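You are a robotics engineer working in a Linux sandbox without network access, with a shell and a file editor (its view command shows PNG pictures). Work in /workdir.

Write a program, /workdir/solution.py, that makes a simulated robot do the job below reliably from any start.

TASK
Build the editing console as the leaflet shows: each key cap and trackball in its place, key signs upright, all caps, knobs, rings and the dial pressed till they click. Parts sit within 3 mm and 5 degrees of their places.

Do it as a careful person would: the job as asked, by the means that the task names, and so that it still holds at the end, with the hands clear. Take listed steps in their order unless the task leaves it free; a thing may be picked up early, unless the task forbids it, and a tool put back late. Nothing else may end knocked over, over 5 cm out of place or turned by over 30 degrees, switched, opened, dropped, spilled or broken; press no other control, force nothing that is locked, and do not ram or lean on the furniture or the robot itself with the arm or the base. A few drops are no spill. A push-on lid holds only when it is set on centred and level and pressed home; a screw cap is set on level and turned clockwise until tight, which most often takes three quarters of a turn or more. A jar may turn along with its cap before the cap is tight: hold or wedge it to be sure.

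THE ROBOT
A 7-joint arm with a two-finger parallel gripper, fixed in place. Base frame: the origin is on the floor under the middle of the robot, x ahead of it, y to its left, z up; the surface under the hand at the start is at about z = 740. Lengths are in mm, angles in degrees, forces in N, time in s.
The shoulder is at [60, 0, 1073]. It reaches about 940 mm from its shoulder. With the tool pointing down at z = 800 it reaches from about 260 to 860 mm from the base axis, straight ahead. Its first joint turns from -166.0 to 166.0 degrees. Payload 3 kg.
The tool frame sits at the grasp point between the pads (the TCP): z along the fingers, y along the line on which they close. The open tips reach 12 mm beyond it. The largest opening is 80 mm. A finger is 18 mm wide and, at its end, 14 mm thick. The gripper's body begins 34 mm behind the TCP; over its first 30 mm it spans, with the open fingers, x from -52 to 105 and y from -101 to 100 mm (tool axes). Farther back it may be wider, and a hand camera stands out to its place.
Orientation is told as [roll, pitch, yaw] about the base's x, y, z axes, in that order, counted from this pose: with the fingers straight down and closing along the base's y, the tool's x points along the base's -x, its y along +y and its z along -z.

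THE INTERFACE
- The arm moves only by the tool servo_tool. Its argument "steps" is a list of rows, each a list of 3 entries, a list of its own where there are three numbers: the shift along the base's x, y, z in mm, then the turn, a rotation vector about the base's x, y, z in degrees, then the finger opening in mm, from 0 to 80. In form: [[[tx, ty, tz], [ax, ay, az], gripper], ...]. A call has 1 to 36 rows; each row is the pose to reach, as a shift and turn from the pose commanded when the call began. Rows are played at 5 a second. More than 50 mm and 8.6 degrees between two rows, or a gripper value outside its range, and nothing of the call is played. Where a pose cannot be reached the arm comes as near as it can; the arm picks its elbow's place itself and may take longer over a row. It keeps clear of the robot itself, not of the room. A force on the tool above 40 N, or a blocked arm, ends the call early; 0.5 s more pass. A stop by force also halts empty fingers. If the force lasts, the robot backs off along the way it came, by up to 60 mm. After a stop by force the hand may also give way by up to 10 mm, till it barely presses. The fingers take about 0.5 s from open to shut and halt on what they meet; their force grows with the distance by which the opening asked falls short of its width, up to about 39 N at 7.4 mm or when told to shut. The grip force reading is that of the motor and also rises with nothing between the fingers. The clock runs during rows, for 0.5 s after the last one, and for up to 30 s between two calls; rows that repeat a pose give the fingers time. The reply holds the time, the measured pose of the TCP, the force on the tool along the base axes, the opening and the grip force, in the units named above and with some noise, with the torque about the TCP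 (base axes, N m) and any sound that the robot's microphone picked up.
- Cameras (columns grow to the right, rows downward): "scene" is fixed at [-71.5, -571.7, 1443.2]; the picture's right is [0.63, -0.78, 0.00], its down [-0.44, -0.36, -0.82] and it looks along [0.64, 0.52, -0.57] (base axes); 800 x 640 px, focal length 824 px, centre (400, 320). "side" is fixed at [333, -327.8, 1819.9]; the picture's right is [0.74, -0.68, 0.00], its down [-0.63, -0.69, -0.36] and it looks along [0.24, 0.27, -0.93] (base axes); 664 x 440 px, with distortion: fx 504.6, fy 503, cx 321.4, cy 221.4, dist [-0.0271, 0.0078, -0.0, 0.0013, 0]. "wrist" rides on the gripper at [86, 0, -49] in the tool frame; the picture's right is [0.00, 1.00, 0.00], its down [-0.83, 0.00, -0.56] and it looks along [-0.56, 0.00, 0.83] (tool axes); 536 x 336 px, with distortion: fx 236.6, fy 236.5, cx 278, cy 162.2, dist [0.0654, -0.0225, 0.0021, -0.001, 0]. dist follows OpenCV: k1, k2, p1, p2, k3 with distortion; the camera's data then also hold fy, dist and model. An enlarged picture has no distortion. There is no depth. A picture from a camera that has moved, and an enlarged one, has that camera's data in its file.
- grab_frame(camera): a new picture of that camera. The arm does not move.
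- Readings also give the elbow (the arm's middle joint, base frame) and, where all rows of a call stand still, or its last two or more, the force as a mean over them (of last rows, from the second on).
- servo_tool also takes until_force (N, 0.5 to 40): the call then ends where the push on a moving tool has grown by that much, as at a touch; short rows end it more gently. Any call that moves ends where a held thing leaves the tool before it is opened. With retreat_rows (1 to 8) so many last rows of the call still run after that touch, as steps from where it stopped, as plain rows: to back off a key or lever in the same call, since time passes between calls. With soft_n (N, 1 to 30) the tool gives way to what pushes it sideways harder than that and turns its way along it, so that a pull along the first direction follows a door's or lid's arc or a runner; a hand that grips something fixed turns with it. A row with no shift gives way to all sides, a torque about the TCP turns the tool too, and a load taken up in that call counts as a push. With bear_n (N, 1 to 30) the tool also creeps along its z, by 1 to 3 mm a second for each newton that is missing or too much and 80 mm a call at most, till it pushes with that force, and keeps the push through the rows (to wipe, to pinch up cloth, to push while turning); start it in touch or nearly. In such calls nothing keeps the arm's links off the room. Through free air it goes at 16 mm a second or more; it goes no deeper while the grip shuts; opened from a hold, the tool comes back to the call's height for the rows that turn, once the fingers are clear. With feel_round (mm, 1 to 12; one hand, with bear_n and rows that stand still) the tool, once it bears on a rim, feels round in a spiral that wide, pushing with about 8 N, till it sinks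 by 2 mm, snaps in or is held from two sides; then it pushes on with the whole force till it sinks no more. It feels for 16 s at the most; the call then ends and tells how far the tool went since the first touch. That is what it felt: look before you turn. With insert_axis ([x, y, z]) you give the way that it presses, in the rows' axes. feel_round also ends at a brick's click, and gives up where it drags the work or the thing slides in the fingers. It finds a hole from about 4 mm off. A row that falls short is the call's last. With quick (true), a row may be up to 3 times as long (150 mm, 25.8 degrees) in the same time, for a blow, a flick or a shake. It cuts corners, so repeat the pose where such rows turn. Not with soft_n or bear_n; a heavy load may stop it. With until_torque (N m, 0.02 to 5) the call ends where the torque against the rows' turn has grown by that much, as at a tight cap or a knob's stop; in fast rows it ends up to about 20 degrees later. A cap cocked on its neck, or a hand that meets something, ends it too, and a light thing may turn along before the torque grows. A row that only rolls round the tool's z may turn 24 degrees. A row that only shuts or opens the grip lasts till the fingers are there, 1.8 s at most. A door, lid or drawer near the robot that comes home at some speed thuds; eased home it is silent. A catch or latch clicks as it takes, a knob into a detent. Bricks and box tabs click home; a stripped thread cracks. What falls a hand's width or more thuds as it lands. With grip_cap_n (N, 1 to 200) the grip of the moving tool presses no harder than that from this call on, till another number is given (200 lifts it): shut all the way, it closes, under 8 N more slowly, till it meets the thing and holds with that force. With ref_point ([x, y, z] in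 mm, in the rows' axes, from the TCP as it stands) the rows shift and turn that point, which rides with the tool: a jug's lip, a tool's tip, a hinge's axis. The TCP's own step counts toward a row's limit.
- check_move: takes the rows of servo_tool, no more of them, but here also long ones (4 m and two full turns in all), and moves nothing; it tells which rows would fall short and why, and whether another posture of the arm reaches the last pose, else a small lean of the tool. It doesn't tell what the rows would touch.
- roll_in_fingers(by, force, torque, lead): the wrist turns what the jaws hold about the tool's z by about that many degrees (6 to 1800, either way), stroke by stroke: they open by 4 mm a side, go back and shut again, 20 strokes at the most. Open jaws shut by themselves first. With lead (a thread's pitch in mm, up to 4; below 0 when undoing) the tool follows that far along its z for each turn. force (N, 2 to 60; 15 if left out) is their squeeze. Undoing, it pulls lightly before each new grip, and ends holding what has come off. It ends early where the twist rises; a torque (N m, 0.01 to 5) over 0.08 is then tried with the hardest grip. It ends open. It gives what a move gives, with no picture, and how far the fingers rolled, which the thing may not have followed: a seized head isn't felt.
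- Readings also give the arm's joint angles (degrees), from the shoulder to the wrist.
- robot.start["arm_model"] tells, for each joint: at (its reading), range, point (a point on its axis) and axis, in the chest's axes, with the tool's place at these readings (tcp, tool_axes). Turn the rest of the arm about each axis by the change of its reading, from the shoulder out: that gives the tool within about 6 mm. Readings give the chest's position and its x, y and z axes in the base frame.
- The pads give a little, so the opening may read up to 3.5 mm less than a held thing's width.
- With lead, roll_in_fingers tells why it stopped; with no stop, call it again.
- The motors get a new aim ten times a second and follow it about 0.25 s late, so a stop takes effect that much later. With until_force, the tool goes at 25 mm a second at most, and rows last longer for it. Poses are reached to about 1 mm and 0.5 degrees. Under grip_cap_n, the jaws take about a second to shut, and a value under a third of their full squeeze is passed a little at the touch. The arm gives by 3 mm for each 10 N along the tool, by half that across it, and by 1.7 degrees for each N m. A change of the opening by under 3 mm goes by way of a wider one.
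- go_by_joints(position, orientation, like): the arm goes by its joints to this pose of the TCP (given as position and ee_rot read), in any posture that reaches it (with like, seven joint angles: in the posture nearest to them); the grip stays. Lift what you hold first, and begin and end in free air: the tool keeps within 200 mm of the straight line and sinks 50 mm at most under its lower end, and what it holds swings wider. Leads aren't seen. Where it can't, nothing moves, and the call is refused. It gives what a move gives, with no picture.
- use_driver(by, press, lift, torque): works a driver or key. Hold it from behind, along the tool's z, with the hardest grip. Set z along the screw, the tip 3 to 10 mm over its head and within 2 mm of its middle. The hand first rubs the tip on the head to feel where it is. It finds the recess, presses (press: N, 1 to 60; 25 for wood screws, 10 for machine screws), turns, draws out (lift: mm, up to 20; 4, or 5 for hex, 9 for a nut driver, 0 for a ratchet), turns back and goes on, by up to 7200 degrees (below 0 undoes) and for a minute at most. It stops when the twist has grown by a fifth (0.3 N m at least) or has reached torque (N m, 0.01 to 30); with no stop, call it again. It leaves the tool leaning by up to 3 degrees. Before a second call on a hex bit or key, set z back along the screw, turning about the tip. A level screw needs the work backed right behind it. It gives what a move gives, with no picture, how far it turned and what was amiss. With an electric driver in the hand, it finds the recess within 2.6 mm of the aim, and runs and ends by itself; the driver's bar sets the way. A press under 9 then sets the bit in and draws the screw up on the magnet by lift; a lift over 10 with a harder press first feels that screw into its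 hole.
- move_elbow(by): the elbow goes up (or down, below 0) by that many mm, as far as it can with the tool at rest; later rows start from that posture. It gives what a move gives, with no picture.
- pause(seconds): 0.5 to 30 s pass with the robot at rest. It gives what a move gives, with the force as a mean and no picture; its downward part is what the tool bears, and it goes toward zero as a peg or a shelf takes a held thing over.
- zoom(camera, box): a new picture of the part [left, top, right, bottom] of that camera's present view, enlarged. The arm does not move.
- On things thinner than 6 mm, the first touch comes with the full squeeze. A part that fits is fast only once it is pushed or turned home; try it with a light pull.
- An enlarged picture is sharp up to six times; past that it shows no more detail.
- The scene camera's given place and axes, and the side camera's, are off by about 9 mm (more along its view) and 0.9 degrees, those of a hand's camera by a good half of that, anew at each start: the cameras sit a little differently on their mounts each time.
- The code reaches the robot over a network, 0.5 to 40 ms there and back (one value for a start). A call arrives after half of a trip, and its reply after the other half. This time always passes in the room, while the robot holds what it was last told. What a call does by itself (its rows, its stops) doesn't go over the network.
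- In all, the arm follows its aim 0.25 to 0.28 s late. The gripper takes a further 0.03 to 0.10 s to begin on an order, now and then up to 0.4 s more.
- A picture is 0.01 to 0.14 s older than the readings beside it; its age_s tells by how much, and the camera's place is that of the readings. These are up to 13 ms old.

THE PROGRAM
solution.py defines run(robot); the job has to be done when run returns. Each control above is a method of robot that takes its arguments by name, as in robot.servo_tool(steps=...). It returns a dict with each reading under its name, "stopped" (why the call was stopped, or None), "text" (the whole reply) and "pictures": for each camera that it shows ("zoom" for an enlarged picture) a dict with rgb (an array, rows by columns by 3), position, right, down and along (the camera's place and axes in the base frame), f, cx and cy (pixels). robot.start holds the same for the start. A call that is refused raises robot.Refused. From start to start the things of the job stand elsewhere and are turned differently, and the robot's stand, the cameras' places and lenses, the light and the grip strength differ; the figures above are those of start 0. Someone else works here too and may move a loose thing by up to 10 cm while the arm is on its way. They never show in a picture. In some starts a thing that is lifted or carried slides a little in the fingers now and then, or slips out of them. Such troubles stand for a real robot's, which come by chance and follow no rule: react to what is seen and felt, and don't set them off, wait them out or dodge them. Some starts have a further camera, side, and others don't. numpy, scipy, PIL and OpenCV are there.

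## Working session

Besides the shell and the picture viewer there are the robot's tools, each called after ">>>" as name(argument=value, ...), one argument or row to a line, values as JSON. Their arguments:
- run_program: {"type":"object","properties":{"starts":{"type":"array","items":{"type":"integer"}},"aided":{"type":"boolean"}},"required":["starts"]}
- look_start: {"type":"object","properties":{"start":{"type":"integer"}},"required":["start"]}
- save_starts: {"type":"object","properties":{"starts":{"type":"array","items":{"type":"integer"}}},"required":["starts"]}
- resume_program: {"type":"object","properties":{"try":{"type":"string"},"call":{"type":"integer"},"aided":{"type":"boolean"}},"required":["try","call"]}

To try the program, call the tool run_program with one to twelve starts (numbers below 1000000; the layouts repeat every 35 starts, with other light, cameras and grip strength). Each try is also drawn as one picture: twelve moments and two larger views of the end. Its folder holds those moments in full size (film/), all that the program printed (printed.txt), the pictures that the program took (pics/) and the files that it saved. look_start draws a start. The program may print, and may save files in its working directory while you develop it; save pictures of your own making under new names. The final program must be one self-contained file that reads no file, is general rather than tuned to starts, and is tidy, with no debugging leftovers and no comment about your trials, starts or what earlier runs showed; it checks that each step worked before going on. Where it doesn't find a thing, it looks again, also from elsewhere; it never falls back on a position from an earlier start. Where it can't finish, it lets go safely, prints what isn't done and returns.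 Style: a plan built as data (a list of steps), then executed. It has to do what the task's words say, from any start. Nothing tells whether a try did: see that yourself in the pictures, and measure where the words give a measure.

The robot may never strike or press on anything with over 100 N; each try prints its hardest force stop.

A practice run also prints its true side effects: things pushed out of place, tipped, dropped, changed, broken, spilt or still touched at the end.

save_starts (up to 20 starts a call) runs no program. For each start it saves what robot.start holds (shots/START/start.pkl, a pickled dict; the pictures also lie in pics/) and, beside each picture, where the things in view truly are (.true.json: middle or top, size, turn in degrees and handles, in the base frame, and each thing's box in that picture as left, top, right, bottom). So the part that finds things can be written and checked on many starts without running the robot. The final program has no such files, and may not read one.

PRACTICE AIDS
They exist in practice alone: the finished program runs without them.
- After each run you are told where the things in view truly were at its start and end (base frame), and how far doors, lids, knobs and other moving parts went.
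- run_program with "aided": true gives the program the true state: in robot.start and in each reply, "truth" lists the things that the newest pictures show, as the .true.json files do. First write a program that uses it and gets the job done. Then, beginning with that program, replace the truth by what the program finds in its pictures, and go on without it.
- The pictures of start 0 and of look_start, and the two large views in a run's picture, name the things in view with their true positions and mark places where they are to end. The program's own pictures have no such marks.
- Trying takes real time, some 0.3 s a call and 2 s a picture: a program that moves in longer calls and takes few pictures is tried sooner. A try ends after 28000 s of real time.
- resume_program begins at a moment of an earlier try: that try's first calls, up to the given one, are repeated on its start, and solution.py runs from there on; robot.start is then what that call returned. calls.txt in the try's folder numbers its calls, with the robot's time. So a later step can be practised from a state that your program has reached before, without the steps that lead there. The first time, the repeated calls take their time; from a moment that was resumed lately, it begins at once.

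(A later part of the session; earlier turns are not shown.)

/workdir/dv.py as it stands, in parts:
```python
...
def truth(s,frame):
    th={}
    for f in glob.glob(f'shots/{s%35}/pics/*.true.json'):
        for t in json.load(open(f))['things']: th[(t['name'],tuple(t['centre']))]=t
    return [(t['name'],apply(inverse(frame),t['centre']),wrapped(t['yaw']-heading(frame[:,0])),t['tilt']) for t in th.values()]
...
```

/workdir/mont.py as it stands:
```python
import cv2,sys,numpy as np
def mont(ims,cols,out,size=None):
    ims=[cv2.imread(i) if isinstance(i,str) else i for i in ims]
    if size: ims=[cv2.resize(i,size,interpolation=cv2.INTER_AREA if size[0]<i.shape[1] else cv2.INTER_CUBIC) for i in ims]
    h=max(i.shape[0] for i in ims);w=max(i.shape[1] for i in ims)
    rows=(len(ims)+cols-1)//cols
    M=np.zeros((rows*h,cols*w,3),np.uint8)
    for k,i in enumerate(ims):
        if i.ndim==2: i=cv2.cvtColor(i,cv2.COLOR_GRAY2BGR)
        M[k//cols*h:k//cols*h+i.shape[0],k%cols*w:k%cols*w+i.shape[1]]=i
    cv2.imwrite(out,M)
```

```bash
cd /workdir && cat src/k_eyes.py src/l_job.py; cat t_job.py devlog.py build.py lg.sh dv.py
```

```text
# ---------------------------------------------------------------- moving about and looking

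CUBE = np.array(list(itertools.product((-1.0, 1.0), repeat=3)))
MAIN_AREAS = [(x, x + 185.0, y, y + 280.0) for k, x in enumerate((-300.0, -115.0, 70.0))
              for y in (-420.0, -140.0, 140.0)[::(-1) ** k]]
OUTER_AREAS = [(255.0, 400.0, 270.0, 470.0), (-300.0, -115.0, 420.0, 660.0), (-115.0, 70.0, 400.0, 480.0),
               (70.0, 255.0, 400.0, 480.0), *((-410.0, -300.0, y, y + 280.0) for y in (-420.0, -140.0, 140.0))]


class Scout:
    """Takes the hand about the bench and keeps track of the parts."""

    def __init__(self, arm, camera):
        self.arm, self.camera = arm, camera
        self.parts = []
        self.last_seen = {}
        self.drift = np.eye(4)  # how far the console has slid on the bench

    def planner(self, *spared):
        return Planner(self.arm, [part for part in self.parts if part not in spared])

    def travel(self, goal, opening=None, load=np.zeros((1, 3)), then=()):
        """Goes to a pose, if a way leads there and on to the further poses. Returns whether it went."""
        opening = self.arm.opening if opening is None else opening
        planner = self.planner()
        for way in itertools.islice(planner.ways(goal, round(max(opening, self.arm.width)), load), 0, 8, 5):
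            poses = self.arm.through([*way, *then])
            easy = all(pose[2, 2] < -0.96 and self.arm.spare_reach(pose) > 15.0 for pose in poses)
            if easy or self.arm.reaches(poses):
                self.arm.opening = opening
                self.arm.move(*way)
                return True
        return False

    def view(self, points):
        """A view of the points that knows what the fingers and the large things hide."""
        middle = self.arm.width / 2 + 12.0
        fingers = [(self.arm.pose @ pose_of((0.0, y, -14.0)), np.array((9.5, 10.2, 26.5))) for y in (-middle, middle)]
        return self.camera.view(points, fingers + SCREENS)

    def look(self, place, radius, dislike):
        """A close view of a place, from the direction that is least disliked and quickly reached."""
        planner, start = self.planner(), self.arm.pose
        sideways = np.cross(unit((place - planner.shoulder) * (1, 1, 0)), UP)
        rays = [turn((side, -slant, 0.0)) @ UP for side in (-28.0, 0.0, 28.0) for slant in (12.0, 26.0, 40.0)]
        choices = []
        for swing, lean in itertools.product(range(-300, 301, 30), (0.0, 20.0, 35.0)):
            rotation = tool_rotation(planner.yaw + swing, lean * sideways)
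            if abs(self.arm.yaw_of(pose_of(place, rotation)) - planner.yaw - swing) > 1.0:
                continue
            for ray, distance in itertools.product(rays, (200.0, 260.0, 330.0)):
                direction = -rotation @ ray
                tool = self.camera.tool_pose(place + distance * direction, rotation)
                effort = max(abs(swing) / 8.0, length(tool[:3, 3] - start[:3, 3]) / 45.0)
                choices.append((effort + 0.2 * lean + 0.07 * distance + dislike(direction), tool, direction))
        for _, tool, direction in sorted(choices, key=lambda choice: choice[0]):
            sight = place + np.arange(45.0, 200.0, 15.0)[:, None] * direction
            if (tool[2, 3] >= HOVER and self.arm.spare_reach(tool) > 10.0 and BARE_BENCH.clearance(sight, 15.0) >= 15.0
                    and planner.room(tool, 80.0, ROOMY) >= 0.0 and self.travel(tool, 80.0)):
                return self.view(place + 0.8 * radius * CUBE)
        raise Trouble("the camera cannot get a view of the place")

    def look_twice(self, place, radius):
        first = self.look(place, radius, lambda direction: 0.3 * abs(angle_between(direction, UP) - 38.0))
        return [first, self.look(place, radius, lambda direction: 0.05 * angle_between(direction, UP)
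                                 + 0.5 * max(0.0, 48.0 - angle_between(direction, first.eye - place)))]

    def survey(self, area, sought=None):
        """Looks at a rectangle of the bench from two sides and brings the list of parts in it up to date."""
        x0, x1, y0, y1 = area
        middle = np.array(((x0 + x1) / 2, (y0 + y1) / 2, 15.0))
        views = []
        for side in sorted((-135.0, 135.0), key=lambda y: abs(middle[1] + y - self.arm.pose[1, 3])):
            eye = np.array((0.8 * middle[0] - 100.0, 0.95 * middle[1] + side, 390.0))
            outward = unit((eye - self.arm.shoulder) * (1, 1, 0))
            for shift in sorted(range(-300, 301, 20), key=abs):
                pitch = 24.0 - heading((380.0, middle[0] - eye[0] - shift * outward[0]))
                tool = self.camera.tool_pose(eye + shift * outward, tool_rotation(0.0, (0.0, pitch, 0.0)))
                if self.arm.spare_reach(tool) > 10.0 and self.travel(tool, 80.0):
                    views.append(self.view(grid((x0 - 28.0, x1 + 28.0), (y0 - 28.0, y1 + 28.0), 15.0)))
                    break
        if len(views) < 2:
            return
        spotted = [thing for thing in spot_parts(views, area, Obstacles([part for part in self.parts if part.fitted]))
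                   if sought in thing.misfits or not within(CONSOLE, thing.place)]
        DEBUG("survey", area, len(spotted), KEEP("survey", area, views))
        kept = [part for part in self.parts if part.fitted or not within(area, part.place)
                or (part.name and min(support(part.shape, part.pose, view) for view in views) > 0.3)]
        self.parts = []
        for thing in sorted(kept + spotted, reverse=True, key=lambda t: (t.fitted, bool(t.name), credit(t))):
            if thing.fitted or not any(overlap(thing, other) for other in self.parts):
                self.parts.append(thing)

    def examine(self, thing, sought=""):
        """Looks closely at a supposed part. Returns the part that is there, named and measured, or None."""
        reach = thing.shape.span + 12.0
        views = self.look_twice(thing.place, reach)
        self.parts.remove(thing)
        obstacles = Obstacles([part for part in self.parts if part.name and not overlap(part, thing)])
        part = pin_down(thing, views, obstacles)
        DEBUG("examine", SAY(thing), "->", SAY(part), KEEP("examine", thing, views))
        if part is None or part.support < 0.35:
            return None
        part.name = sought
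        sure = identify(part, views)
        for face in (part.pose[:3, 2], -part.pose[:3, 2]):
            if not sure and face[2] > -0.6:
                views.append(self.look(part.place, reach, lambda direction: 0.6 * angle_between(direction, face)))
                part.pose = (pin_down(part, views, obstacles) or part).pose
                sure = identify(part, views)
        DEBUG("is", SAY(part), sure, len(views), KEEP("identify", part, views))
        if not (sure or abs(part.pose[2, 2]) < 0.6 or part.support > 0.7) or part.misfits[part.name] > 3.0:
            return None
        part.clicked = thing.clicked
        self.note(part)
        return part

    def note(self, part):
        self.parts = [other for other in self.parts if other.fitted or not overlap(part, other)] + [part]
        self.last_seen[part.name] = part.place

    def glance(self, part):
        """The part as one view from where the hand is shows it near its supposed pose, or None."""
        view = self.view(part.place + (part.shape.span + 6.0) * CUBE)
        seen = fit(part.shape, part.pose, [view], reaches=(2.0, 1.5, 1.0, 0.7, 0.5),
                   freedom=(1, 1, 0, 0, 0, part.shape is not BALL))
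        DEBUG("sees", part.name, seen.place - part.place, angle_between(seen.pose[:3, 0], part.pose[:3, 0]), seen.support, KEEP("sees", part, [view]))
        if seen.support < 0.35 or length(seen.place - part.place) > 2.5:
            return None
        seen.name = part.name
        identify(seen, [view])
        return seen

    def sits_at(self, part, step, high=2.0):
        """Whether the step's part is centred on its place, the right way round, and at most so high above it."""
        pose = inverse(self.drift @ pose_of(step.place)) @ part.pose
        return (part.name == step.part and length(pose[:2, 3]) < 2.5 and -2.5 < pose[2, 3] < high
                and (part.shape is BALL or pose[2, 2] > 0.98) and (part.shape is not CAP or abs(heading(pose[:, 0])) < 4.0))

    def track_console(self):
        view = self.look(COLOUR_BARS.mean(axis=0), 115.0, lambda direction: angle_between(direction, (-0.3, 0.0, 1.0)))
        drift = console_drift(view, self.drift)
        DEBUG("drift", None if drift is None else (drift[:2, 3], heading(drift[:, 0])), KEEP("drift", None, [view]))
        self.drift = self.drift if drift is None else drift

    def find(self, name):
        """The loose part of this name, freshly measured. The search spreads from where it was last seen."""
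        areas = MAIN_AREAS + OUTER_AREAS
        while True:
            suspects = [part for part in self.parts
                        if not part.fitted and part.name in ("", name) and part.misfits.get(name, 9.0) < 3.0]
            if name not in self.last_seen:
                likeliest = max(suspects, key=lambda part: credit(part) - 0.2 * part.misfits[name], default=None)
                self.last_seen[name] = likeliest.place if likeliest else np.array((600.0, 600.0, 0.0))
            near = self.last_seen[name][:2]
            leads = [(length(near - part.place[:2]), part) for part in suspects]
            leads += [(length(near - np.clip(near, area[::2], area[1::2])) + 100.0, area) for area in areas]
            if not leads:
                raise Missing(f"the {name} was not found")
            lead = min(leads, key=lambda entry: entry[0])[1]
            if lead in areas:
                areas.remove(lead)
                self.survey(lead, name)
            elif (part := self.examine(lead, name)) and part.name == name:
                self.parts = [other for other in self.parts if other.name or not within(CONSOLE, other.place)]
                return part


# ---------------------------------------------------------------- handling parts

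APPROACH = 32.0  # the last stretch down to a part or a place, which the hand covers slowly
TOUCH = 5.0
TRIES = 12


def same_pose(one, other):
    return length(one[:3, 3] - other[:3, 3]) < 8.0 and length(turn_vector(one[:3, :3] @ other[:3, :3].T)) < 14.0


class Fitter:
    """Picks parts up, sets them down and fits them."""

    def __init__(self, scout):
        self.scout, self.arm = scout, scout.arm
        self.load = None  # the part in the fingers, with its pose in the tool frame
        self.square = False  # whether the load is held by its flanks
        self.failed_grasps = []
        self.console_shaken = False

    def withdraw(self):
        pose = self.arm.pose
        if pose[2, 3] < HOVER:
            self.arm.move(backed_off(pose, max(HOVER + 3.0 - pose[2, 3], APPROACH)))

    def let_go(self, gap):
        """Opens the fingers and rises."""
        part, self.load = self.load, None
        part.pose = self.arm.pose @ part.pose
        self.scout.note(part)
        self.arm.grip(max(self.arm.width + 1.0, part.shape.width * self.square) + gap)
        self.withdraw()

    def approach(self, part, place):
        """Brings the open hand over the part. Returns the grasp, or None if the hand has room for none."""
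        for grasp in self.scout.planner(part).grasps(part, place):
            if not any(same_pose(grasp.tool, tool) for tool in self.failed_grasps):
                if self.scout.travel(backed_off(grasp.tool, APPROACH), grasp.opening, then=[grasp.tool]):
                    return grasp
                self.failed_grasps.append(grasp.tool)
        return None

    def pick_up(self, part, place=None):
        """Takes the part, in a way that serves the place if it can. Returns False if there is no room to take it."""
        grasp = self.approach(part, place)
        if grasp is None:
            return False
        DEBUG("grasp", grasp.held[:3, 3], "pitch", pitch_of(grasp.held), lean_and_yaw(grasp.tool[:3, :3]), grasp.opening)
        self.arm.settle(backed_off(grasp.tool, 23.0))
        if self.scout.glance(part) is None:
            raise Trouble(f"the {part.name} has moved")
        self.failed_grasps.append(grasp.tool)
        if self.arm.feel(grasp.tool, force=TOUCH) and length(self.arm.pose[:3, 3] - grasp.tool[:3, 3]) > 3.0:
            raise Trouble(f"the hand met something above the {part.name}")
        self.arm.grip(0.0)
        if not 8.0 < self.arm.width < grasp.opening - 2.0:
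            self.arm.grip(grasp.opening)
            raise Trouble(f"the fingers did not get hold of the {part.name}")
        self.failed_grasps.pop()
        self.scout.parts.remove(part)
        part.pose = pose_of(apply(inverse(self.arm.pose), part.place) * (1, 0, 1), grasp.held[:3, :3])
        self.load, self.square, part.clicked = part, grasp.square, False
        return True

    def measure_load(self):
        load = self.load
        if self.arm.width < 8.0:
            raise Trouble(f"the {load.name} has slipped out of the fingers")
        self.square = self.square and -4.8 < self.arm.width - load.shape.width < 1.5
        if self.square:
            view = self.scout.view(apply(self.arm.pose, load.place + (load.shape.span + 4.0) * CUBE))
            load.pose = pose_in_hand(load, view.seen_from(self.arm.pose))

    def set_aside(self, away_from=None):
        """Sets the load down on a free spot, as nearly upright as the hand can lean."""
        planner, load, start = self.scout.planner(), self.load, self.arm.pose
        pitch = landing(load.pose if self.square else inverse(start))[0]
        for spot in planner.free_spots(load.shape, start[:3, 3], away_from):
            for tool in planner.set_downs(load, pitch, round(self.arm.width + 12.0), spot)[:2]:
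                if self.scout.travel(shifted(tool, 20.0 * UP), load=load.skin, then=[tool]):
                    DEBUG("aside", spot, self.square, landing(load.pose), lean_and_yaw(tool[:3, :3]))
                    self.arm.feel(shifted(tool, -4.0 * UP), force=4.0, stride=2.5)
                    self.let_go(9.0)
                    return
        raise Trouble(f"there is no room to set the {load.name} down")

    def make_room(self, part):
        """Checks on the parts round one that cannot be taken, and moves the nearest of them away."""
        others = [other for other in self.scout.parts if other is not part and not other.fitted]
        for other in sorted(others, key=lambda other: other.distance(part.skin).min()):
            if other.distance(part.skin).min() > 110.0:
                break
            if other not in self.scout.parts or (other := self.scout.examine(other)) is None:
                return
            if self.pick_up(other):
                self.set_aside(away_from=part.place)
                return
        self.failed_grasps.clear()
        raise Trouble(f"the hand cannot get at the {part.name}")

    def press(self, force):
        """Bears down, then eases off gently: a hand that springs back would pull the part off again."""
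        self.arm.bear(force, 7)
        self.arm.bear(3.0, 3)

    def hover(self, step):
        """Brings the load over its place. Returns the tool pose that seats it, or None if it is not held fit for that."""
        load, planner = self.load, self.scout.planner()
        tool = planner.seating(load.shape, load.pose, step.aim) if self.square else None
        if tool is None or not self.scout.travel(shifted(tool, APPROACH * UP), load=load.skin, then=[tool]):
            return None
        self.measure_load()
        tool = self.scout.planner().seating(load.shape, load.pose, step.aim) if self.square else None
        if tool is not None and not same_pose(self.arm.pose, shifted(tool, APPROACH * UP)):
            self.arm.move(shifted(tool, APPROACH * UP))
        return None if tool is None else self.scout.drift @ tool

    def insert(self, step):
        """Puts the load into its place and presses it. Returns whether it went in."""
        arm = self.arm
        for _ in range(2):
            if (tool := self.hover(step)) is None:
                return False
            arm.settle(shifted(tool, 15.0 * UP))
            arm.clicked = False
            arm.feel(shifted(tool, -3.0 * UP * bool(step.push)), force=TOUCH, stride=3.0)
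            DEBUG("touch", arm.pose[:3, 3] - tool[:3, 3])
            if not step.push:
                return arm.pose[2, 3] < tool[2, 3] + 8.0
            if arm.pose[2, 3] > tool[2, 3] + 2.8:
                self.console_shaken = True
                arm.bear(9.0, 2, feel_round=4.0)
                DEBUG("FELT", arm.pose[:3, 3] - tool[:3, 3], arm.reply["stopped"])
            if arm.clicked or arm.pose[2, 3] < tool[2, 3] + 4.5:
                self.press(step.push)
                DEBUG("pressed", arm.clicked, arm.pose[:3, 3] - tool[:3, 3])
                if arm.clicked or arm.pose[2, 3] < tool[2, 3] + 2.8:
                    return True
        return False

    def press_home(self, part, step):
        """Presses on the part with the fingertips. Returns whether it clicked, or is as deep as only a click takes it."""
        opening = 37.0 if part.shape in RINGS else 0.0
        planner = self.scout.planner(part)
        top = apply(self.scout.drift, step.place) + (part.shape.height / 2 + 12.0) * UP
        tools = [pose_of(top, tool_rotation(yaw)) for yaw in range(0, 360, 30)]
        for tool in sorted(tools, key=lambda tool: planner.awkwardness(tool, opening) + planner.turning(tool)):
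            if self.scout.travel(shifted(tool, APPROACH * UP), opening, then=[tool]):
                self.arm.settle(shifted(tool, 15.0 * UP))
                self.arm.clicked, self.console_shaken = False, True
                if self.arm.feel(shifted(tool, -4.0 * UP), force=TOUCH, stride=3.0):
                    self.press(step.push + 8.0)
                depth = tool[2, 3] - self.arm.pose[2, 3]
                DEBUG("PRESSED HOME", self.arm.clicked, self.arm.pose[:3, 3] - tool[:3, 3])
                self.withdraw()
                return self.arm.clicked or -0.6 < depth < 2.0
        return False

    def attempt(self, step):
        """Brings a step nearer to its end. Returns whether it is done."""
        scout = self.scout
        if self.console_shaken:
            self.console_shaken = False
            scout.track_console()
        part = scout.find(step.part)
        if scout.sits_at(part, step, high=12.0 if step.push else 2.0):
            if step.push and not (part.clicked and scout.sits_at(part, step)):
                part.clicked = self.press_home(part, step)
                return False
        elif not self.pick_up(part, step.aim):
            self.make_room(part)
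            return False
        elif not self.insert(step):
            self.set_aside()
            return False
        else:
            self.let_go(5.0)
            part.pose, part.clicked = scout.drift @ pose_of(step.place), self.arm.clicked
            seen = scout.glance(part)
            if not (seen and scout.sits_at(seen, step) and (part.clicked or not step.push)):
                return False
        part.pose, part.fitted = pose_of(step.place), True
        return True

    def recover(self):
        """Leaves the hand empty and above the parts, whatever went wrong."""
        if self.load and self.arm.width > 8.0:
            with contextlib.suppress(Trouble):
                self.withdraw()
                self.set_aside()
        if self.load and self.arm.width > 8.0:
            self.arm.feel(shifted(self.arm.pose, -self.arm.pose[2, 3] * UP), force=4.0)
            self.let_go(9.0)
        if self.load:
            self.scout.last_seen[self.load.name], self.load = self.arm.pose[:3, 3], None
        self.withdraw()

    def carry_out(self, step):
        reason = f"the {step.part} would not go into its place"
        for _ in range(TRIES):
            try:
                if self.attempt(step):
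                    del self.scout.last_seen[step.part]
                    return
                DEBUG("AGAIN", step.part)
            except Missing:
                raise
            except Trouble as trouble:
                DEBUG("TROUBLE", trouble)
                reason = str(trouble)
                self.recover()
        raise Trouble(reason)


def run(robot):
    cv2.setNumThreads(1)
    arm = Arm(robot)
    scout = Scout(arm, HandCamera(arm))
    fitter = Fitter(scout)
    waiting = list(PLAN)
    try:
        find_console(arm, scout.camera)
        for area in MAIN_AREAS:
            scout.survey(area)
        while waiting:
            fitter.carry_out(waiting[0])
            DEBUG("DONE", waiting[0].part)
            waiting.pop(0)
    except (Trouble, robot.Refused) as trouble:
        print(f"Stopped: {trouble}. Not fitted: {', '.join(step.part for step in waiting)}.")
    else:
        print("The console is built.")
    with contextlib.suppress(Trouble, robot.Refused):
        arm.move(shifted(arm.pose, max(0.0, 220.0 - arm.pose[2, 3]) * UP))
_run=run
def run(robot):
    robot=Tap(robot); _fc=find_console
    def fc(arm,cam): _fc(arm,cam); KEPT.append((0,'frame',(arm.frame,cam.mount,arm.base_shoulder),[]))
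    _run.__globals__['find_console']=fc
    try: _run(robot)
    finally:
        print('; '.join(l[:70] for l in LOG if 'TROUBLE' in l or 'AGAIN' in l)[:500], *[f'{k}={sum(k in l for l in LOG)}' for k in ('FELT','SLID','PRESSED HOME','pop','thud')]); robot.done()
import pickle, time
np.set_printoptions(suppress=True, precision=2, linewidth=200)
LOG = []
ECHO = [False]
NCALL = [0]
def DEBUG(*a):
    s = f"[{NCALL[0]}] " + " ".join(f"{x:.2f}" if isinstance(x, (float, np.floating)) else str(x) for x in a)
    LOG.append(s)
    if ECHO[0]: print(s)
class Tap:
    STD = ('stopped', 'text', 't', 'position', 'ee_rot', 'wrist_force', 'ft_torque', 'grip_width', 'grasp_force', 'joint angles', 'elbow', "joints allow a turn about the tool's z of", 'chest position', 'chest axes', 'truth', 'pictures')
    def __init__(s, robot): s.r = robot; s.start = robot.start; s.Refused = robot.Refused; s.t0 = time.time()
    def __getattr__(s, n):
        f = getattr(s.r, n)
        def g(**k):
            r = f(**k); NCALL[0] += 1
            if 'position' in r:
                DEBUG('   >', n, len(k.get('steps', [])), np.round(k['steps'][-1][0], 1) if 'steps' in k else '', {a: b for a, b in k.items() if a != 'steps'} or '', 't', r['t'], r['position'], r['ee_rot'], 'F', r['wrist_force'], 'w', r['grip_width'], r['grasp_force'], r['stopped'] or '', {a: b for a, b in r.items() if a not in s.STD and not a.startswith('stopped')} or '')
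            elif n == 'check_move': DEBUG('   > check', r['text'][:300])
            return r
        return g
    def done(s):
        open('log.txt', 'w').write('\n'.join(LOG) + '\n'); pickle.dump(KEPT, open('kept.pkl', 'wb')); print('real', round(time.time() - s.t0), 'cpu', round(time.process_time()))
KEPT = []
def pack(v): return dict(rgb=v.rgb.astype(np.uint8),f=v.focal[0],fy=v.focal[1],cx=v.centre[0]+.5,cy=v.centre[1]+.5,dist=v.dist,pose=v.pose,screens=v.screens[:2])
def KEEP(kind, what, views):
    if isinstance(what, Thing): what = (PART_SHAPES.index(what.shape), what.pose, what.name)
    for v in views:
        if not hasattr(v, 'packed') or v.packed['pose'] is not v.pose: v.packed = pack(v)
    KEPT.append((NCALL[0], kind, what, [v.packed for v in views])); return f'#{len(KEPT) - 1}'
def SAY(t):
    if t is None: return 'None'
    best = min(t.misfits, key=t.misfits.get) if t.misfits else ''
    return f"<{t.name or best + '?'} {t.place.round(1)} tilt {angle_between(t.pose[:3, 2], UP):.0f} yaw {heading(t.pose[:, 0]):.0f} s={t.support:.2f} c={t.misfits.get(t.name or best, 0):.1f}>"
import glob,sys,re,ast
def text(debug=True):
    s=''.join(open(f).read() for f in sorted(glob.glob('/workdir/src/*.py')))
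    if not debug:
        L=s.split('\n');drop=set()
        for n in ast.walk(ast.parse(s)):
            if isinstance(n,ast.Expr) and isinstance(n.value,ast.Call) and getattr(n.value.func,'id','')=='DEBUG': drop|=set(range(n.lineno-1,n.end_lineno))
        s='\n'.join(l for i,l in enumerate(L) if i not in drop)
        return s.rstrip()+'\n'
    return s+'\n'+open('/workdir/devlog.py').read()
if __name__=='__main__':
    open('/workdir/lib.py','w').write(text())
    if len(sys.argv)>1:
        s=text(False) if sys.argv[1]=='final' else text()+open(sys.argv[1]).read()
        compile(s,'solution.py','exec'); open('/workdir/solution.py','w').write(s)
#!/bin/bash
# lg.sh run from to : raw log lines of these calls
awk -v a=$2 -v b=$3 '{n=substr($1,2)+0; if(n>=a&&n<=b)print}' runs/$1/log.txt | sed -e 's/np.float64//g; s/array//g; s/   > servo_tool/>/; s/the force on the tool changed by as much as was asked; the commanded pose now lies on the row.s line, as far along as the tool got/FORCE/g' | cut -c1-${4:-230}
from lib import *
import lib,glob,json
from mont import mont
def V(p): return View(p,p['pose'],getattr(lib,'SCREENS',()))
def draw(view,items,zoom=1,crop=None):
    im=cv2.resize(view.rgb.astype(np.uint8)[...,::-1],None,fx=zoom,fy=zoom,interpolation=cv2.INTER_CUBIC)
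    for it in items:
        sh,pose=it[:2]
        for u,v in seen_outline(sh,pose,view,2)[1]: cv2.circle(im,(int(round((u+.5)*zoom-.5)),int(round((v+.5)*zoom-.5))),1,(0,255,0),-1)
        if len(it)>2:
            u,v=(view.project(pose[:3,3])*zoom).clip(-999,9999).astype(int); cv2.putText(im,it[2],(u+12,v-12),0,.45,(0,255,255),1)
    if crop is not None:
        P,h=crop; u,v=view.project(P)*zoom; h=int(h*view.scale(P)*zoom); im=cv2.resize(cv2.getRectSubPix(im,(2*h,2*h),(float(u),float(v))),(250,250),interpolation=cv2.INTER_AREA)
    return im
def truth(s,frame):
    th={}
    for f in glob.glob(f'shots/{s%35}/pics/*.true.json'):
        for t in json.load(open(f))['things']: th[(t['name'],tuple(t['centre']))]=t
    return [(t['name'],apply(inverse(frame),t['centre']),wrapped(t['yaw']-heading(frame[:,0])),t['tilt']) for t in th.values()]
def V(p): return View(p,p['pose'],list(p.get('screens',[]))+lib.SCREENS)
def show(run,idx,out='v/k.png',size=300,outline=True):
    K=pickle.load(open(f'runs/{run}/kept.pkl','rb')); ims=[]
    for i in idx:
        n,kind,what,vs=K[i]
        for p in vs:
            v=V(p)
            if isinstance(what,tuple) and len(what)==3 and isinstance(what[2],str):
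                sh=PART_SHAPES[what[0]]; im=draw(v,[(sh,what[1])] if outline else [],2); u,w=v.project(what[1][:3,3])*2; h=int((sh.span+10)*v.scale(what[1][:3,3])*2)
                im=cv2.resize(cv2.getRectSubPix(im,(2*h,2*h),(float(u),float(w))),(size,size),interpolation=cv2.INTER_AREA)
            else: im=cv2.resize(draw(v,[]),(size,size))
            cv2.putText(im,f'#{i} {kind}',(4,14),0,.45,(0,255,255),1); ims.append(im)
    cols=min(len(ims),1500//size)
    while len(ims)%cols: ims.append(np.zeros_like(ims[0]))
    cv2.imwrite(out,np.vstack([np.hstack(ims[i:i+cols]) for i in range(0,len(ims),cols)]))
def VH(p): return View(p,p['pose'],[(a,np.array((9.5,10.2,26.5))) for a,b in p['screens']])
def held(run):
    K=pickle.load(open(f'runs/{run}/kept.pkl','rb'))
    for i,(n,k,w,vs) in enumerate(K):
        if k=='held': yield i,Thing(PART_SHAPES[w[0]],w[1],name=w[2]),VH(vs[0])
```

```bash
cd /workdir && grep -v '   >' runs/021_start11/log.txt | cut -c1-200 | grep -v 'calibration\|kept\|holes\|sign ' | head -170
```

```text
[0] board 0.43 [336.1 582.1] 44.00
[2] bars 0.86 [ 20.72 -12.14] 1.00
[22] survey (-300.0, -115.0, -420.0, -140.0) 0 #1
[26] survey (-300.0, -115.0, -140.0, 140.0) 5 #2
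[30] survey (-300.0, -115.0, 140.0, 420.0) 7 #3
[34] survey (-115.0, 70.0, 140.0, 420.0) 8 #4
[38] survey (-115.0, 70.0, -140.0, 140.0) 0 #5
[42] survey (-115.0, 70.0, -420.0, -140.0) 6 #6
[47] survey (70.0, 255.0, -420.0, -140.0) 4 #7
[51] survey (70.0, 255.0, -140.0, 140.0) 6 #8
[56] survey (70.0, 255.0, 140.0, 420.0) 0 #9
[60] examine <green cap? [-154.9   17.5    6.6] tilt 2 yaw 16 s=0.69 c=0.5> -> <? [-155.4   17.5    6.5] tilt 0 yaw 16 s=0.89 c=0.0> #10
[60] is <green cap [-155.4   17.5    6.5] tilt 0 yaw -74 s=0.89 c=0.4> True 2 #11
[61] grasp [0. 0. 7.] pitch 0.00 (array([-0.,  0.,  0.]), np.float64(15.980561117064596)) 29.00
[65] sees green cap [-0.14  0.1   0.  ] 0.17 0.90 #12
[69] in hand [0.   0.23 0.2 ] 0.0 s=0.88; [-0.39  0.18  0.44] -0.4 s=0.89;  #13
[72] touch [ 0.22 -0.02  0.41]
[74] pressed True [ 0.29 -0.09  0.41]
[77] sees green cap [0.17 0.16 0.  ] 0.29 0.96 #14
[77] DONE green cap
[82] examine <red cap? [-53.5 345.9  16. ] tilt 10 yaw 48 s=0.60 c=0.1> -> <? [-53.9 346.1  15.5] tilt 0 yaw 52 s=0.86 c=0.0> #15
[82] is <red cap [-53.9 346.1  15.5] tilt 0 yaw 52 s=0.86 c=0.3> True 2 #16
[83] grasp [0.  0.  8.5] pitch -6.00 (array([ 4.7 , -3.73,  0.  ]), np.float64(51.5401422595926)) 29.00
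[85] sees red cap [-0.06 -0.02  0.  ] 1.13 0.91 #17
[88] aside [-210.  120.    0.] True (np.float64(-5.999999974372134), 0.0, np.float64(0.0)) (array([ 5.2, -3. ,  0. ]), np.float64(60.00000000260046))
[91] AGAIN red cap
[95] examine <red cap [-212.2  118.3    4.9] tilt 0 yaw 60 s=0.86 c=0.3> -> <? [-211.9  118.1    6.5] tilt 0 yaw 61 s=0.83 c=0.0> #18
[95] is <red cap [-211.9  118.1    6.5] tilt 0 yaw 61 s=0.83 c=0.2> True 2 #19
[96] grasp [0. 0. 7.] pitch -0.00 (array([0., 0., 0.]), np.float64(151.1229568926252)) 29.00
[98] sees red cap [-0.2   0.09  0.  ] 0.48 0.93 #20
[102] in hand [ 0.   -0.03  0.26] 0.0 s=0.92; [-0.78 -0.14  0.78] 1.2 s=0.94;  #21
[104] touch [1.34 1.59 5.5 ]
[105] FELT [ 0.14 -0.32  0.3 ] stopped in row 2: it sank and bears again, or is held from two sides; the commanded pose is now the measured one
[107] pressed True [ 0.14 -0.32  0.3 ]
[110] sees red cap [0.21 0.05 0.  ] 0.20 0.96 #22
[110] DONE red cap
[112] drift (array([ 0.26, -0.17]), np.float64(-0.022485373390995482)) #23
[116] examine <yellow cap? [-116.1  205.7   13.5] tilt 31 yaw -146 s=0.77 c=0.5> -> <? [-115.9  205.3   12.8] tilt 33 yaw -148 s=0.88 c=0.0> #24
[116] is <yellow cap [-115.9  205.3   12.8] tilt 33 yaw 32 s=0.88 c=0.6> True 2 #25
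[118] grasp [ 0.  0. 10.] pitch 16.41 (array([  9.18, -14.65,   0.  ]), np.float64(-57.91997938931047)) 29.00
[121] sees yellow cap [0.07 0.14 0.  ] 1.17 0.90 #26
[126] in hand [ 0.   -0.07  0.01] 0.0 s=0.79; [ 0.53  0.03 -0.46] -4.1 s=0.87;  #27
[130] touch [0.91 0.7  4.77]
[131] FELT [-1.   -1.49 -0.13] stopped in row 2: it sank and bears again, or is held from two sides; the commanded pose is now the measured one
[133] pressed False [-0.44 -1.35 -0.53]
[136] sees yellow cap [ 0.08 -0.1   0.  ] 1.83 0.90 #28
[136] AGAIN yellow cap
[139] drift (array([ 0.37, -0.12]), np.float64(-0.019837991341342023)) #29
[144] examine <yellow cap [71.3 62.8 47.2] tilt 0 yaw -0 s=0.88 c=0.6> -> <? [71.7 63.2 48.5] tilt 5 yaw -2 s=0.78 c=0.0> #30
[144] is <yellow cap [71.7 63.2 48.5] tilt 5 yaw -2 s=0.78 c=0.6> True 2 #31
[150] PRESSED HOME True [0.3  1.64 0.62]
[151] AGAIN yellow cap
[153] drift (array([0.44, 0.29]), np.float64(-0.07822592429707086)) #32
[157] examine <yellow cap [71.7 63.2 48.5] tilt 5 yaw -2 s=0.78 c=0.6> -> <? [71.4 63.  47.2] tilt 0 yaw -2 s=0.93 c=0.0> #33
[157] is <yellow cap [71.4 63.  47.2] tilt 0 yaw -2 s=0.93 c=0.2> True 2 #34
[157] DONE yellow cap
[161] examine <blue cap? [-147.7  145.1    6.7] tilt 4 yaw 72 s=0.80 c=0.4> -> <? [-148.1  144.7    6.5] tilt 0 yaw 70 s=0.86 c=0.0> #35
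[161] is <blue cap [-148.1  144.7    6.5] tilt 0 yaw -20 s=0.86 c=0.5> True 2 #36
[162] grasp [0. 0. 7.] pitch -0.00 (array([-0.,  0.,  0.]), np.float64(70.41865273740858)) 29.00
[164] sees blue cap [ 0.   -0.23  0.  ] 0.45 0.93 #37
[168] in hand [ 0.   -0.25 -0.09] 0.0 s=0.82; [-1.12 -0.3   0.66] 1.7 s=0.85;  #38
[172] touch [-0.15 -0.14  0.05]
[174] pressed True [-0.08 -0.21  0.05]
[177] sees blue cap [-0.24  0.18  0.  ] 0.35 0.91 #39
[177] DONE blue cap
[182] examine <purple cap? [ 26.9 333.1  16.3] tilt 3 yaw 1 s=0.85 c=0.1> -> <? [ 27.4 333.1  15.5] tilt 0 yaw 1 s=0.89 c=0.0> #40
[182] is <purple cap [ 27.4 333.1  15.5] tilt 0 yaw -89 s=0.89 c=0.5> True 2 #41
[184] grasp [ 0.   0.  11.5] pitch 30.00 (array([  0.55, -29.99,   0.  ]), np.float64(-178.94347935033343)) 29.00
[186] sees purple cap [-0.47 -0.15  0.  ] 0.15 0.89 #42
[190] aside [-165.   90.    0.] True (np.float64(29.999999942710275), 0.0, np.float64(0.0)) (array([-25.98, -15.  ,   0.  ]), np.float64(119.99999998670445))
[193] AGAIN purple cap
[198] examine <purple cap [-160.5   85.7    5.6] tilt 0 yaw -150 s=0.89 c=0.5> -> <? [-160.8   85.9    6.5] tilt 0 yaw -150 s=0.89 c=0.0> #43
[198] is <purple cap [-160.8   85.9    6.5] tilt 0 yaw -150 s=0.89 c=0.4> True 2 #44
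[199] grasp [0. 0. 7.] pitch -0.00 (array([-0.,  0.,  0.]), np.float64(119.83232707946974)) 29.00
[201] sees purple cap [-0.12 -0.08  0.  ] 0.72 0.90 #45
[206] in hand [0.   0.08 0.85] 0.0 s=0.80; [-2.17  0.06  2.22] 0.9 s=0.77;  #46
[210] touch [0.3  0.42 1.79]
[212] pressed True [ 0.02 -0.14  0.89]
[215] sees purple cap [ 0.04 -0.2   0.  ] 0.32 0.94 #47
[215] DONE purple cap
[220] examine <brown cap? [164.9 127.8  16. ] tilt 3 yaw 65 s=0.82 c=0.4> -> <? [165.4 128.   15.5] tilt 0 yaw 67 s=0.88 c=0.0> #48
[220] is <brown cap [165.4 128.   15.5] tilt 0 yaw 67 s=0.88 c=0.9> True 2 #49
[223] grasp [-3.  0. 10.] pitch 24.00 (array([  6.21, -23.18,   0.  ]), np.float64(-164.99999999684795)) 36.00
[225] sees brown cap [ 0.23 -0.23  0.  ] 0.50 0.69 #50
[229] aside [-165.   15.    0.] False (np.float64(23.999999948096125), 0.0, np.float64(0.0)) (array([-20.96, -12.1 ,   0.  ]), np.float64(119.99999998936246))
[232] AGAIN brown cap
[236] examine <brown cap [-161.7   13.2    6.7] tilt 0 yaw -8 s=0.88 c=0.9> -> <? [-161.9   13.6    6.5] tilt 0 yaw 83 s=0.85 c=0.0> #51
[236] is <brown cap [-161.9   13.6    6.5] tilt 0 yaw -7 s=0.85 c=0.2> True 2 #52
[237] grasp [0. 0. 7.] pitch -0.00 (array([-0.,  0.,  0.]), np.float64(82.84034156072892)) 29.00
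[240] sees brown cap [ 0.03 -0.17  0.  ] 0.08 0.88 #53
[244] in hand [ 0.    0.22 -0.19] 0.0 s=0.86; [ 0.13  0.24 -0.34] -1.1 s=0.89;  #54
[248] touch [1.08 1.25 5.  ]
[249] FELT [-0.05  0.26  0.4 ] stopped in row 2: it sank and bears again, or is held from two sides; the commanded pose is now the measured one
[251] pressed True [0.02 0.33 0.3 ]
[254] sees brown cap [0.05 0.17 0.  ] 0.42 0.91 #55
[254] DONE brown cap
[256] drift (array([0.5 , 0.32]), np.float64(0.006600037483791831)) #56
[260] examine <orange cap? [-56.9 276.5  16.3] tilt 5 yaw 35 s=0.56 c=0.8> -> <? [-56.3 276.2  15.5] tilt 0 yaw 33 s=0.82 c=0.0> #57
[260] is <orange cap [-56.3 276.2  15.5] tilt 0 yaw 123 s=0.82 c=0.2> True 2 #58
[262] grasp [0. 0. 7.] pitch -0.00 (array([-0.,  0.,  0.]), np.float64(-146.66746608327784)) 29.00
[264] sees orange cap [-0.21 -0.26  0.  ] 0.08 0.90 #59
[268] in hand [ 0.    0.01 -1.45] 0.0 s=0.87; [-0.91 -0.06 -0.85] 1.9 s=0.89;  #60
[272] touch [-0.28 -0.35 -1.39]
[274] pressed True [-0.21 -0.28 -1.39]
[277] sees orange cap [-0.01  0.23  0.  ] 0.44 0.88 #61
[277] DONE orange cap
[282] examine <white cap? [153.7  89.1  15.1] tilt 9 yaw 74 s=0.62 c=0.4> -> <? [151.8  89.1  15.5] tilt 0 yaw 75 s=0.88 c=0.0> #62
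[282] is <white cap [151.8  89.1  15.5] tilt 0 yaw 75 s=0.88 c=0.2> True 2 #63
[284] grasp [ 0.  0. 10.] pitch -12.00 (array([  3.11, -11.59,   0.  ]), np.float64(15.000000001558615)) 35.00
[287] sees white cap [-0.35  0.06  0.  ] 0.14 0.86 #64
[291] aside [-165.   15.    0.] False (np.float64(-11.99999995803537), 0.0, np.float64(0.0)) (array([-10.13,  -5.85,   0.  ]), np.float64(-60.00000000508393))
[294] AGAIN white cap
[298] examine <white cap [-162.1   11.9    6.2] tilt 0 yaw -0 s=0.88 c=0.2> -> <? [-161.4   11.6    6.7] tilt 0 yaw 29 s=0.93 c=0.0> #65
[298] is <white cap [-161.4   11.6    6.7] tilt 0 yaw 29 s=0.93 c=0.7> True 2 #66
[300] grasp [0. 0. 7.] pitch -0.00 (array([-0.,  0.,  0.]), np.float64(118.93770460439013)) 29.00
[303] sees white cap [-0.15 -0.66  0.  ] 0.54 0.94 #67
[307] in hand [0.   0.09 0.15] 0.0 s=0.93; [0.03 0.09 0.13] 1.2 s=0.94;  #68
[310] touch [0.06 0.13 0.49]
[312] pressed True [0.2  0.13 0.49]
[315] sees white cap [-0.11  0.32  0.  ] 0.16 0.96 #69
[315] DONE white cap
[320] examine <teal cap? [126.1  46.8  15.7] tilt 4 yaw 9 s=0.64 c=0.3> -> <? [126.4  47.1  15.5] tilt 0 yaw 11 s=0.89 c=0.0> #70
[320] is <teal cap [126.4  47.1  15.5] tilt 0 yaw -169 s=0.89 c=0.8> True 2 #71
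[322] grasp [0.  0.  8.5] pitch -0.00 (array([0., 0., 0.]), np.float64(-168.5184960452497)) 29.00
[325] sees teal cap [ 0.37 -0.06  0.  ] 0.09 0.90 #72
[329] aside [-165.   15.    0.] True (np.float64(-5.420418143987527e-09), 0.0, np.float64(0.0)) (array([-0.,  0.,  0.]), np.float64(-160.00000000000003))
[332] AGAIN teal cap
[336] examine <teal cap [-165.7   13.4    5.5] tilt 0 yaw -160 s=0.89 c=0.8> -> <? [-165.3   13.5    6.5] tilt 0 yaw -160 s=0.90 c=0.0> #73
[336] is <teal cap [-165.3   13.5    6.5] tilt 0 yaw -160 s=0.90 c=0.8> True 2 #74
[338] grasp [0. 0. 7.] pitch 0.00 (array([0., 0., 0.]), np.float64(-69.92330563138201)) 29.00
[342] sees teal cap [0.29 0.44 0.  ] 0.29 0.94 #75
[346] in hand [ 0.   -0.14  0.29] 0.0 s=0.86; [-0.57 -0.21  0.71] -0.2 s=0.87;  #76
[349] touch [-0.1  -0.25  0.3 ]
[351] pressed True [-0.03 -0.18  0.2 ]
[354] sees teal cap [-0.08  0.11  0.  ] 0.26 0.91 #77
[354] DONE teal cap
[358] examine <pink cap? [-124.8  336.2   10.3] tilt 91 yaw -23 s=0.72 c=0.4> -> <? [-124.8  335.9   10. ] tilt 90 yaw -59 s=0.90 c=0.0> #78
[358] is <pink cap [-124.8  335.9   10. ] tilt 90 yaw 76 s=0.90 c=0.7> True 2 #79
[360] grasp [3. 0. 7.] pitch 60.17 (array([ -7.3, -29.1,   0. ]), np.float64(-13.739036974691812)) 29.00
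[363] sees pink cap [ 1.55 -0.42  0.  ] 0.25 0.80 #80
[367] aside [-210.  120.    0.] True (np.float64(48.0), 0.0, np.float64(12.171612133516959)) (array([-41.57, -24.  ,   0.  ]), np.float64(119.99999997790793))
[370] AGAIN pink cap
[375] examine <pink cap [-207.8  113.9   11.9] tilt 12 yaw -150 s=0.90 c=0.7> -> <? [-208.6  114.9    6.7] tilt 0 yaw 13 s=0.91 c=0.0> #81
[375] is <pink cap [-208.6  114.9    6.7] tilt 0 yaw -167 s=0.91 c=0.5> True 2 #82
[376] grasp [0. 0. 7.] pitch 0.00 (array([0., 0., 0.]), np.float64(103.43003847936419)) 29.00
[380] sees pink cap [-0.1   0.06  0.  ] 0.42 0.89 #83
[385] in hand [0.   0.15 0.57] 0.0 s=0.74; [-4.31  0.16  3.54] 5.6 s=0.73;  #84
[387] touch [-0.05 -0.08  0.35]
[389] pressed True [ 0.09 -0.08  0.25]
[392] sees pink cap [ 0.12 -0.46  0.  ] 0.30 0.95 #85
[392] DONE pink cap
[396] examine <knob? [-11.7 295.2  18. ] tilt 4 yaw -0 s=0.78 c=0.3> -> <? [-11.3 295.3  18. ] tilt 0 yaw -0 s=0.79 c=0.0> #86
[396] is <knob [-11.3 295.3  18. ] tilt 0 yaw -0 s=0.79 c=0.3> True 2 #87
[397] grasp [0.  0.  5.5] pitch -6.00 (array([ 3. , -5.2,  0. ]), np.float64(29.995334940468872)) 32.00
[399] sees knob [ 0.19 -0.18  0.  ] 0.01 0.75 #88
[403] in hand [ 0.   -0.09 -1.69] 0.0 s=0.52; [-0.89 -0.11 -1.46] 3.2 s=0.66; SLID #89
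[406] touch [ 0.75 -0.19  0.86]
[408] pressed True [ 0.9   0.09 -0.44]
[411] sees knob [-0.28 -0.25  0.  ] 0.00 0.65 #90
[411] DONE knob
[415] examine <knob? [-200.7  227.     8.7] tilt 2 yaw 0 s=0.81 c=0.9> -> <? [-201.   226.7    9. ] tilt 0 yaw -0 s=0.71 c=0.0> #91
[415] is <knob [-201.   226.7    9. ] tilt 0 yaw -0 s=0.71 c=0.7> True 2 #92
[416] grasp [0.  0.  5.5] pitch 0.00 (array([0., 0., 0.]), np.float64(-0.03233983553349162)) 32.00
[418] sees knob [0.06 0.35 0.  ] 0.00 0.66 #93
[422] in hand [ 0.   -0.17 -0.22] 0.0 s=0.54; [-0.11 -0.6   0.05] 3.3 s=0.63;  #94
[424] touch [-1.16  0.12  0.41]
[426] pressed True [-0.74 -0.16 -0.79]
[429] sees knob [ 0.15 -0.04  0.  ] 0.01 0.58 #95
[429] DONE knob
[434] examine <black ball? [ 162.2 -393.8   15.9] tilt 0 yaw 0 s=0.46 c=0.3> -> <? [ 161.3 -393.5   17. ] tilt 0 yaw 0 s=0.66 c=0.0> #96
```

```bash
cd /workdir && ls runs/021_start11 runs/021_start11/film shots | head -80
```

```text
runs/021_start11:
calib.pkl
calls.txt
film
film.png
kept.pkl
log.txt
pics
printed.txt
solution.py

runs/021_start11/film:
00_0s.png
01_31s.png
02_71s.png
03_95s.png
04_119s.png
05_169s.png
06_214s.png
07_298s.png
08_373s.png
09_469s.png
10_642s.png
11_685s.png

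shots:
0
1
10
11
12
13
14
15
16
17
18
19
2
20
21
22
23
24
25
26
27
28
29
3
30
31
32
33
34
4
5
6
7
8
9
```

```bash
cd /workdir && grep -v '   >' runs/021_start11/log.txt | cut -c1-170 | grep -v 'calibration\|kept\|holes\|sign ' | tail -n +171; python3 - <<E
from dv import *
K=pickle.load(open('runs/021_start11/kept.pkl','rb'))
fr=K[0][2][0]
for t in truth(11,fr):
    if 'ball' in t[0]: print(t)
ims=[]
for i in (2,5):
    for p in K[i][3]:
        ims.append(cv2.resize(p['rgb'][...,::-1],(700,500)))
cv2.imwrite('v/k.png',np.vstack([np.hstack(ims[:2]),np.hstack(ims[2:])]))
E
```

```text
[434] is <black ball [ 161.3 -393.5   17. ] tilt 0 yaw 0 s=0.66 c=0.4> True 2 #97
[436] grasp [0. 0. 7.] pitch 0.00 (array([  0., -12.,   0.]), np.float64(0.005714944911508899)) 43.00
[438] sees black ball [-0.91  0.08  0.  ] 0.00 0.75 #98
[442] in hand [ 0.   -0.15  0.29] 0.0 s=0.72; [ 0.01 -0.15  0.27] 0.0 s=0.72;  #99
[445] touch [-1.18  1.25 -0.85]
[448] sees black ball [-0.79  0.14  0.  ] 0.00 0.57 #100
[448] DONE black ball
[454] examine <grey ball? [176.1   1.8  25.3] tilt 0 yaw -0 s=0.74 c=0.2> -> <? [175.7   2.3  26. ] tilt 0 yaw 0 s=0.77 c=0.0> #101
[454] is <grey ball [175.7   2.3  26. ] tilt 0 yaw 0 s=0.77 c=0.1> True 2 #102
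[456] grasp [0. 0. 7.] pitch 0.00 (array([ -6.21, -23.18,   0.  ]), np.float64(165.004595748232)) 43.00
[459] sees grey ball [-0.16 -0.27  0.  ] 0.00 0.91 #103
[464] in hand [ 0.   -0.49 -0.35] 0.0 s=0.31; [-2.   -0.39  4.73] 0.0 s=0.76; SLID #104
[468] touch [ 0.71 -0.01 -0.37]
[471] sees grey ball [ 1.43 -0.06  0.  ] 0.00 0.86 #105
[471] DONE grey ball
[475] examine <white ball? [-209.1   51.    16.9] tilt 0 yaw -0 s=0.68 c=0.4> -> <? [-209.7   50.6   17.1] tilt 0 yaw 0 s=0.86 c=0.0> #106
[475] is <grey ball [-209.7   50.6   17.1] tilt 0 yaw 0 s=0.86 c=1.0> True 2 #107
[479] survey (-300.0, -115.0, -140.0, 140.0) 2 #108
[483] survey (-300.0, -115.0, 140.0, 420.0) 0 #109
[489] survey (-410.0, -300.0, -140.0, 140.0) 0 #110
[494] survey (-115.0, 70.0, -140.0, 140.0) 3 #111
[500] survey (-410.0, -300.0, 140.0, 420.0) 0 #112
[505] survey (-115.0, 70.0, 140.0, 420.0) 0 #113
[509] survey (-300.0, -115.0, -420.0, -140.0) 0 #114
[515] survey (-410.0, -300.0, -420.0, -140.0) 2 #115
[520] survey (-115.0, 70.0, -420.0, -140.0) 5 #116
[524] survey (70.0, 255.0, -140.0, 140.0) 0 #117
[529] survey (70.0, 255.0, 140.0, 420.0) 0 #118
[534] survey (70.0, 255.0, -420.0, -140.0) 2 #119
[539] survey (-115.0, 70.0, 400.0, 480.0) 0 #120
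[544] survey (-300.0, -115.0, 420.0, 660.0) 0 #121
[548] survey (70.0, 255.0, 400.0, 480.0) 0 #122
('black trackball', array([ 160.67, -393.53,   16.92]), np.float64(-3.0227418393392327), 0)
('grey trackball', array([174.97,   2.44,  25.92]), np.float64(-164.02274183933923), 0)
('white trackball', array([-209.67,   50.68,   16.92]), np.float64(-6.022741839339233), 0)
('silver ball ring', array([ -63.46, -354.55,   15.92]), np.float64(-145.02274183933923), 18)
('silver ball ring', array([  39.77, -364.49,   12.92]), np.float64(49.97725816066077), 13)
('silver ball ring', array([  41.94, -249.24,   15.92]), np.float64(86.97725816066077), 0)
```

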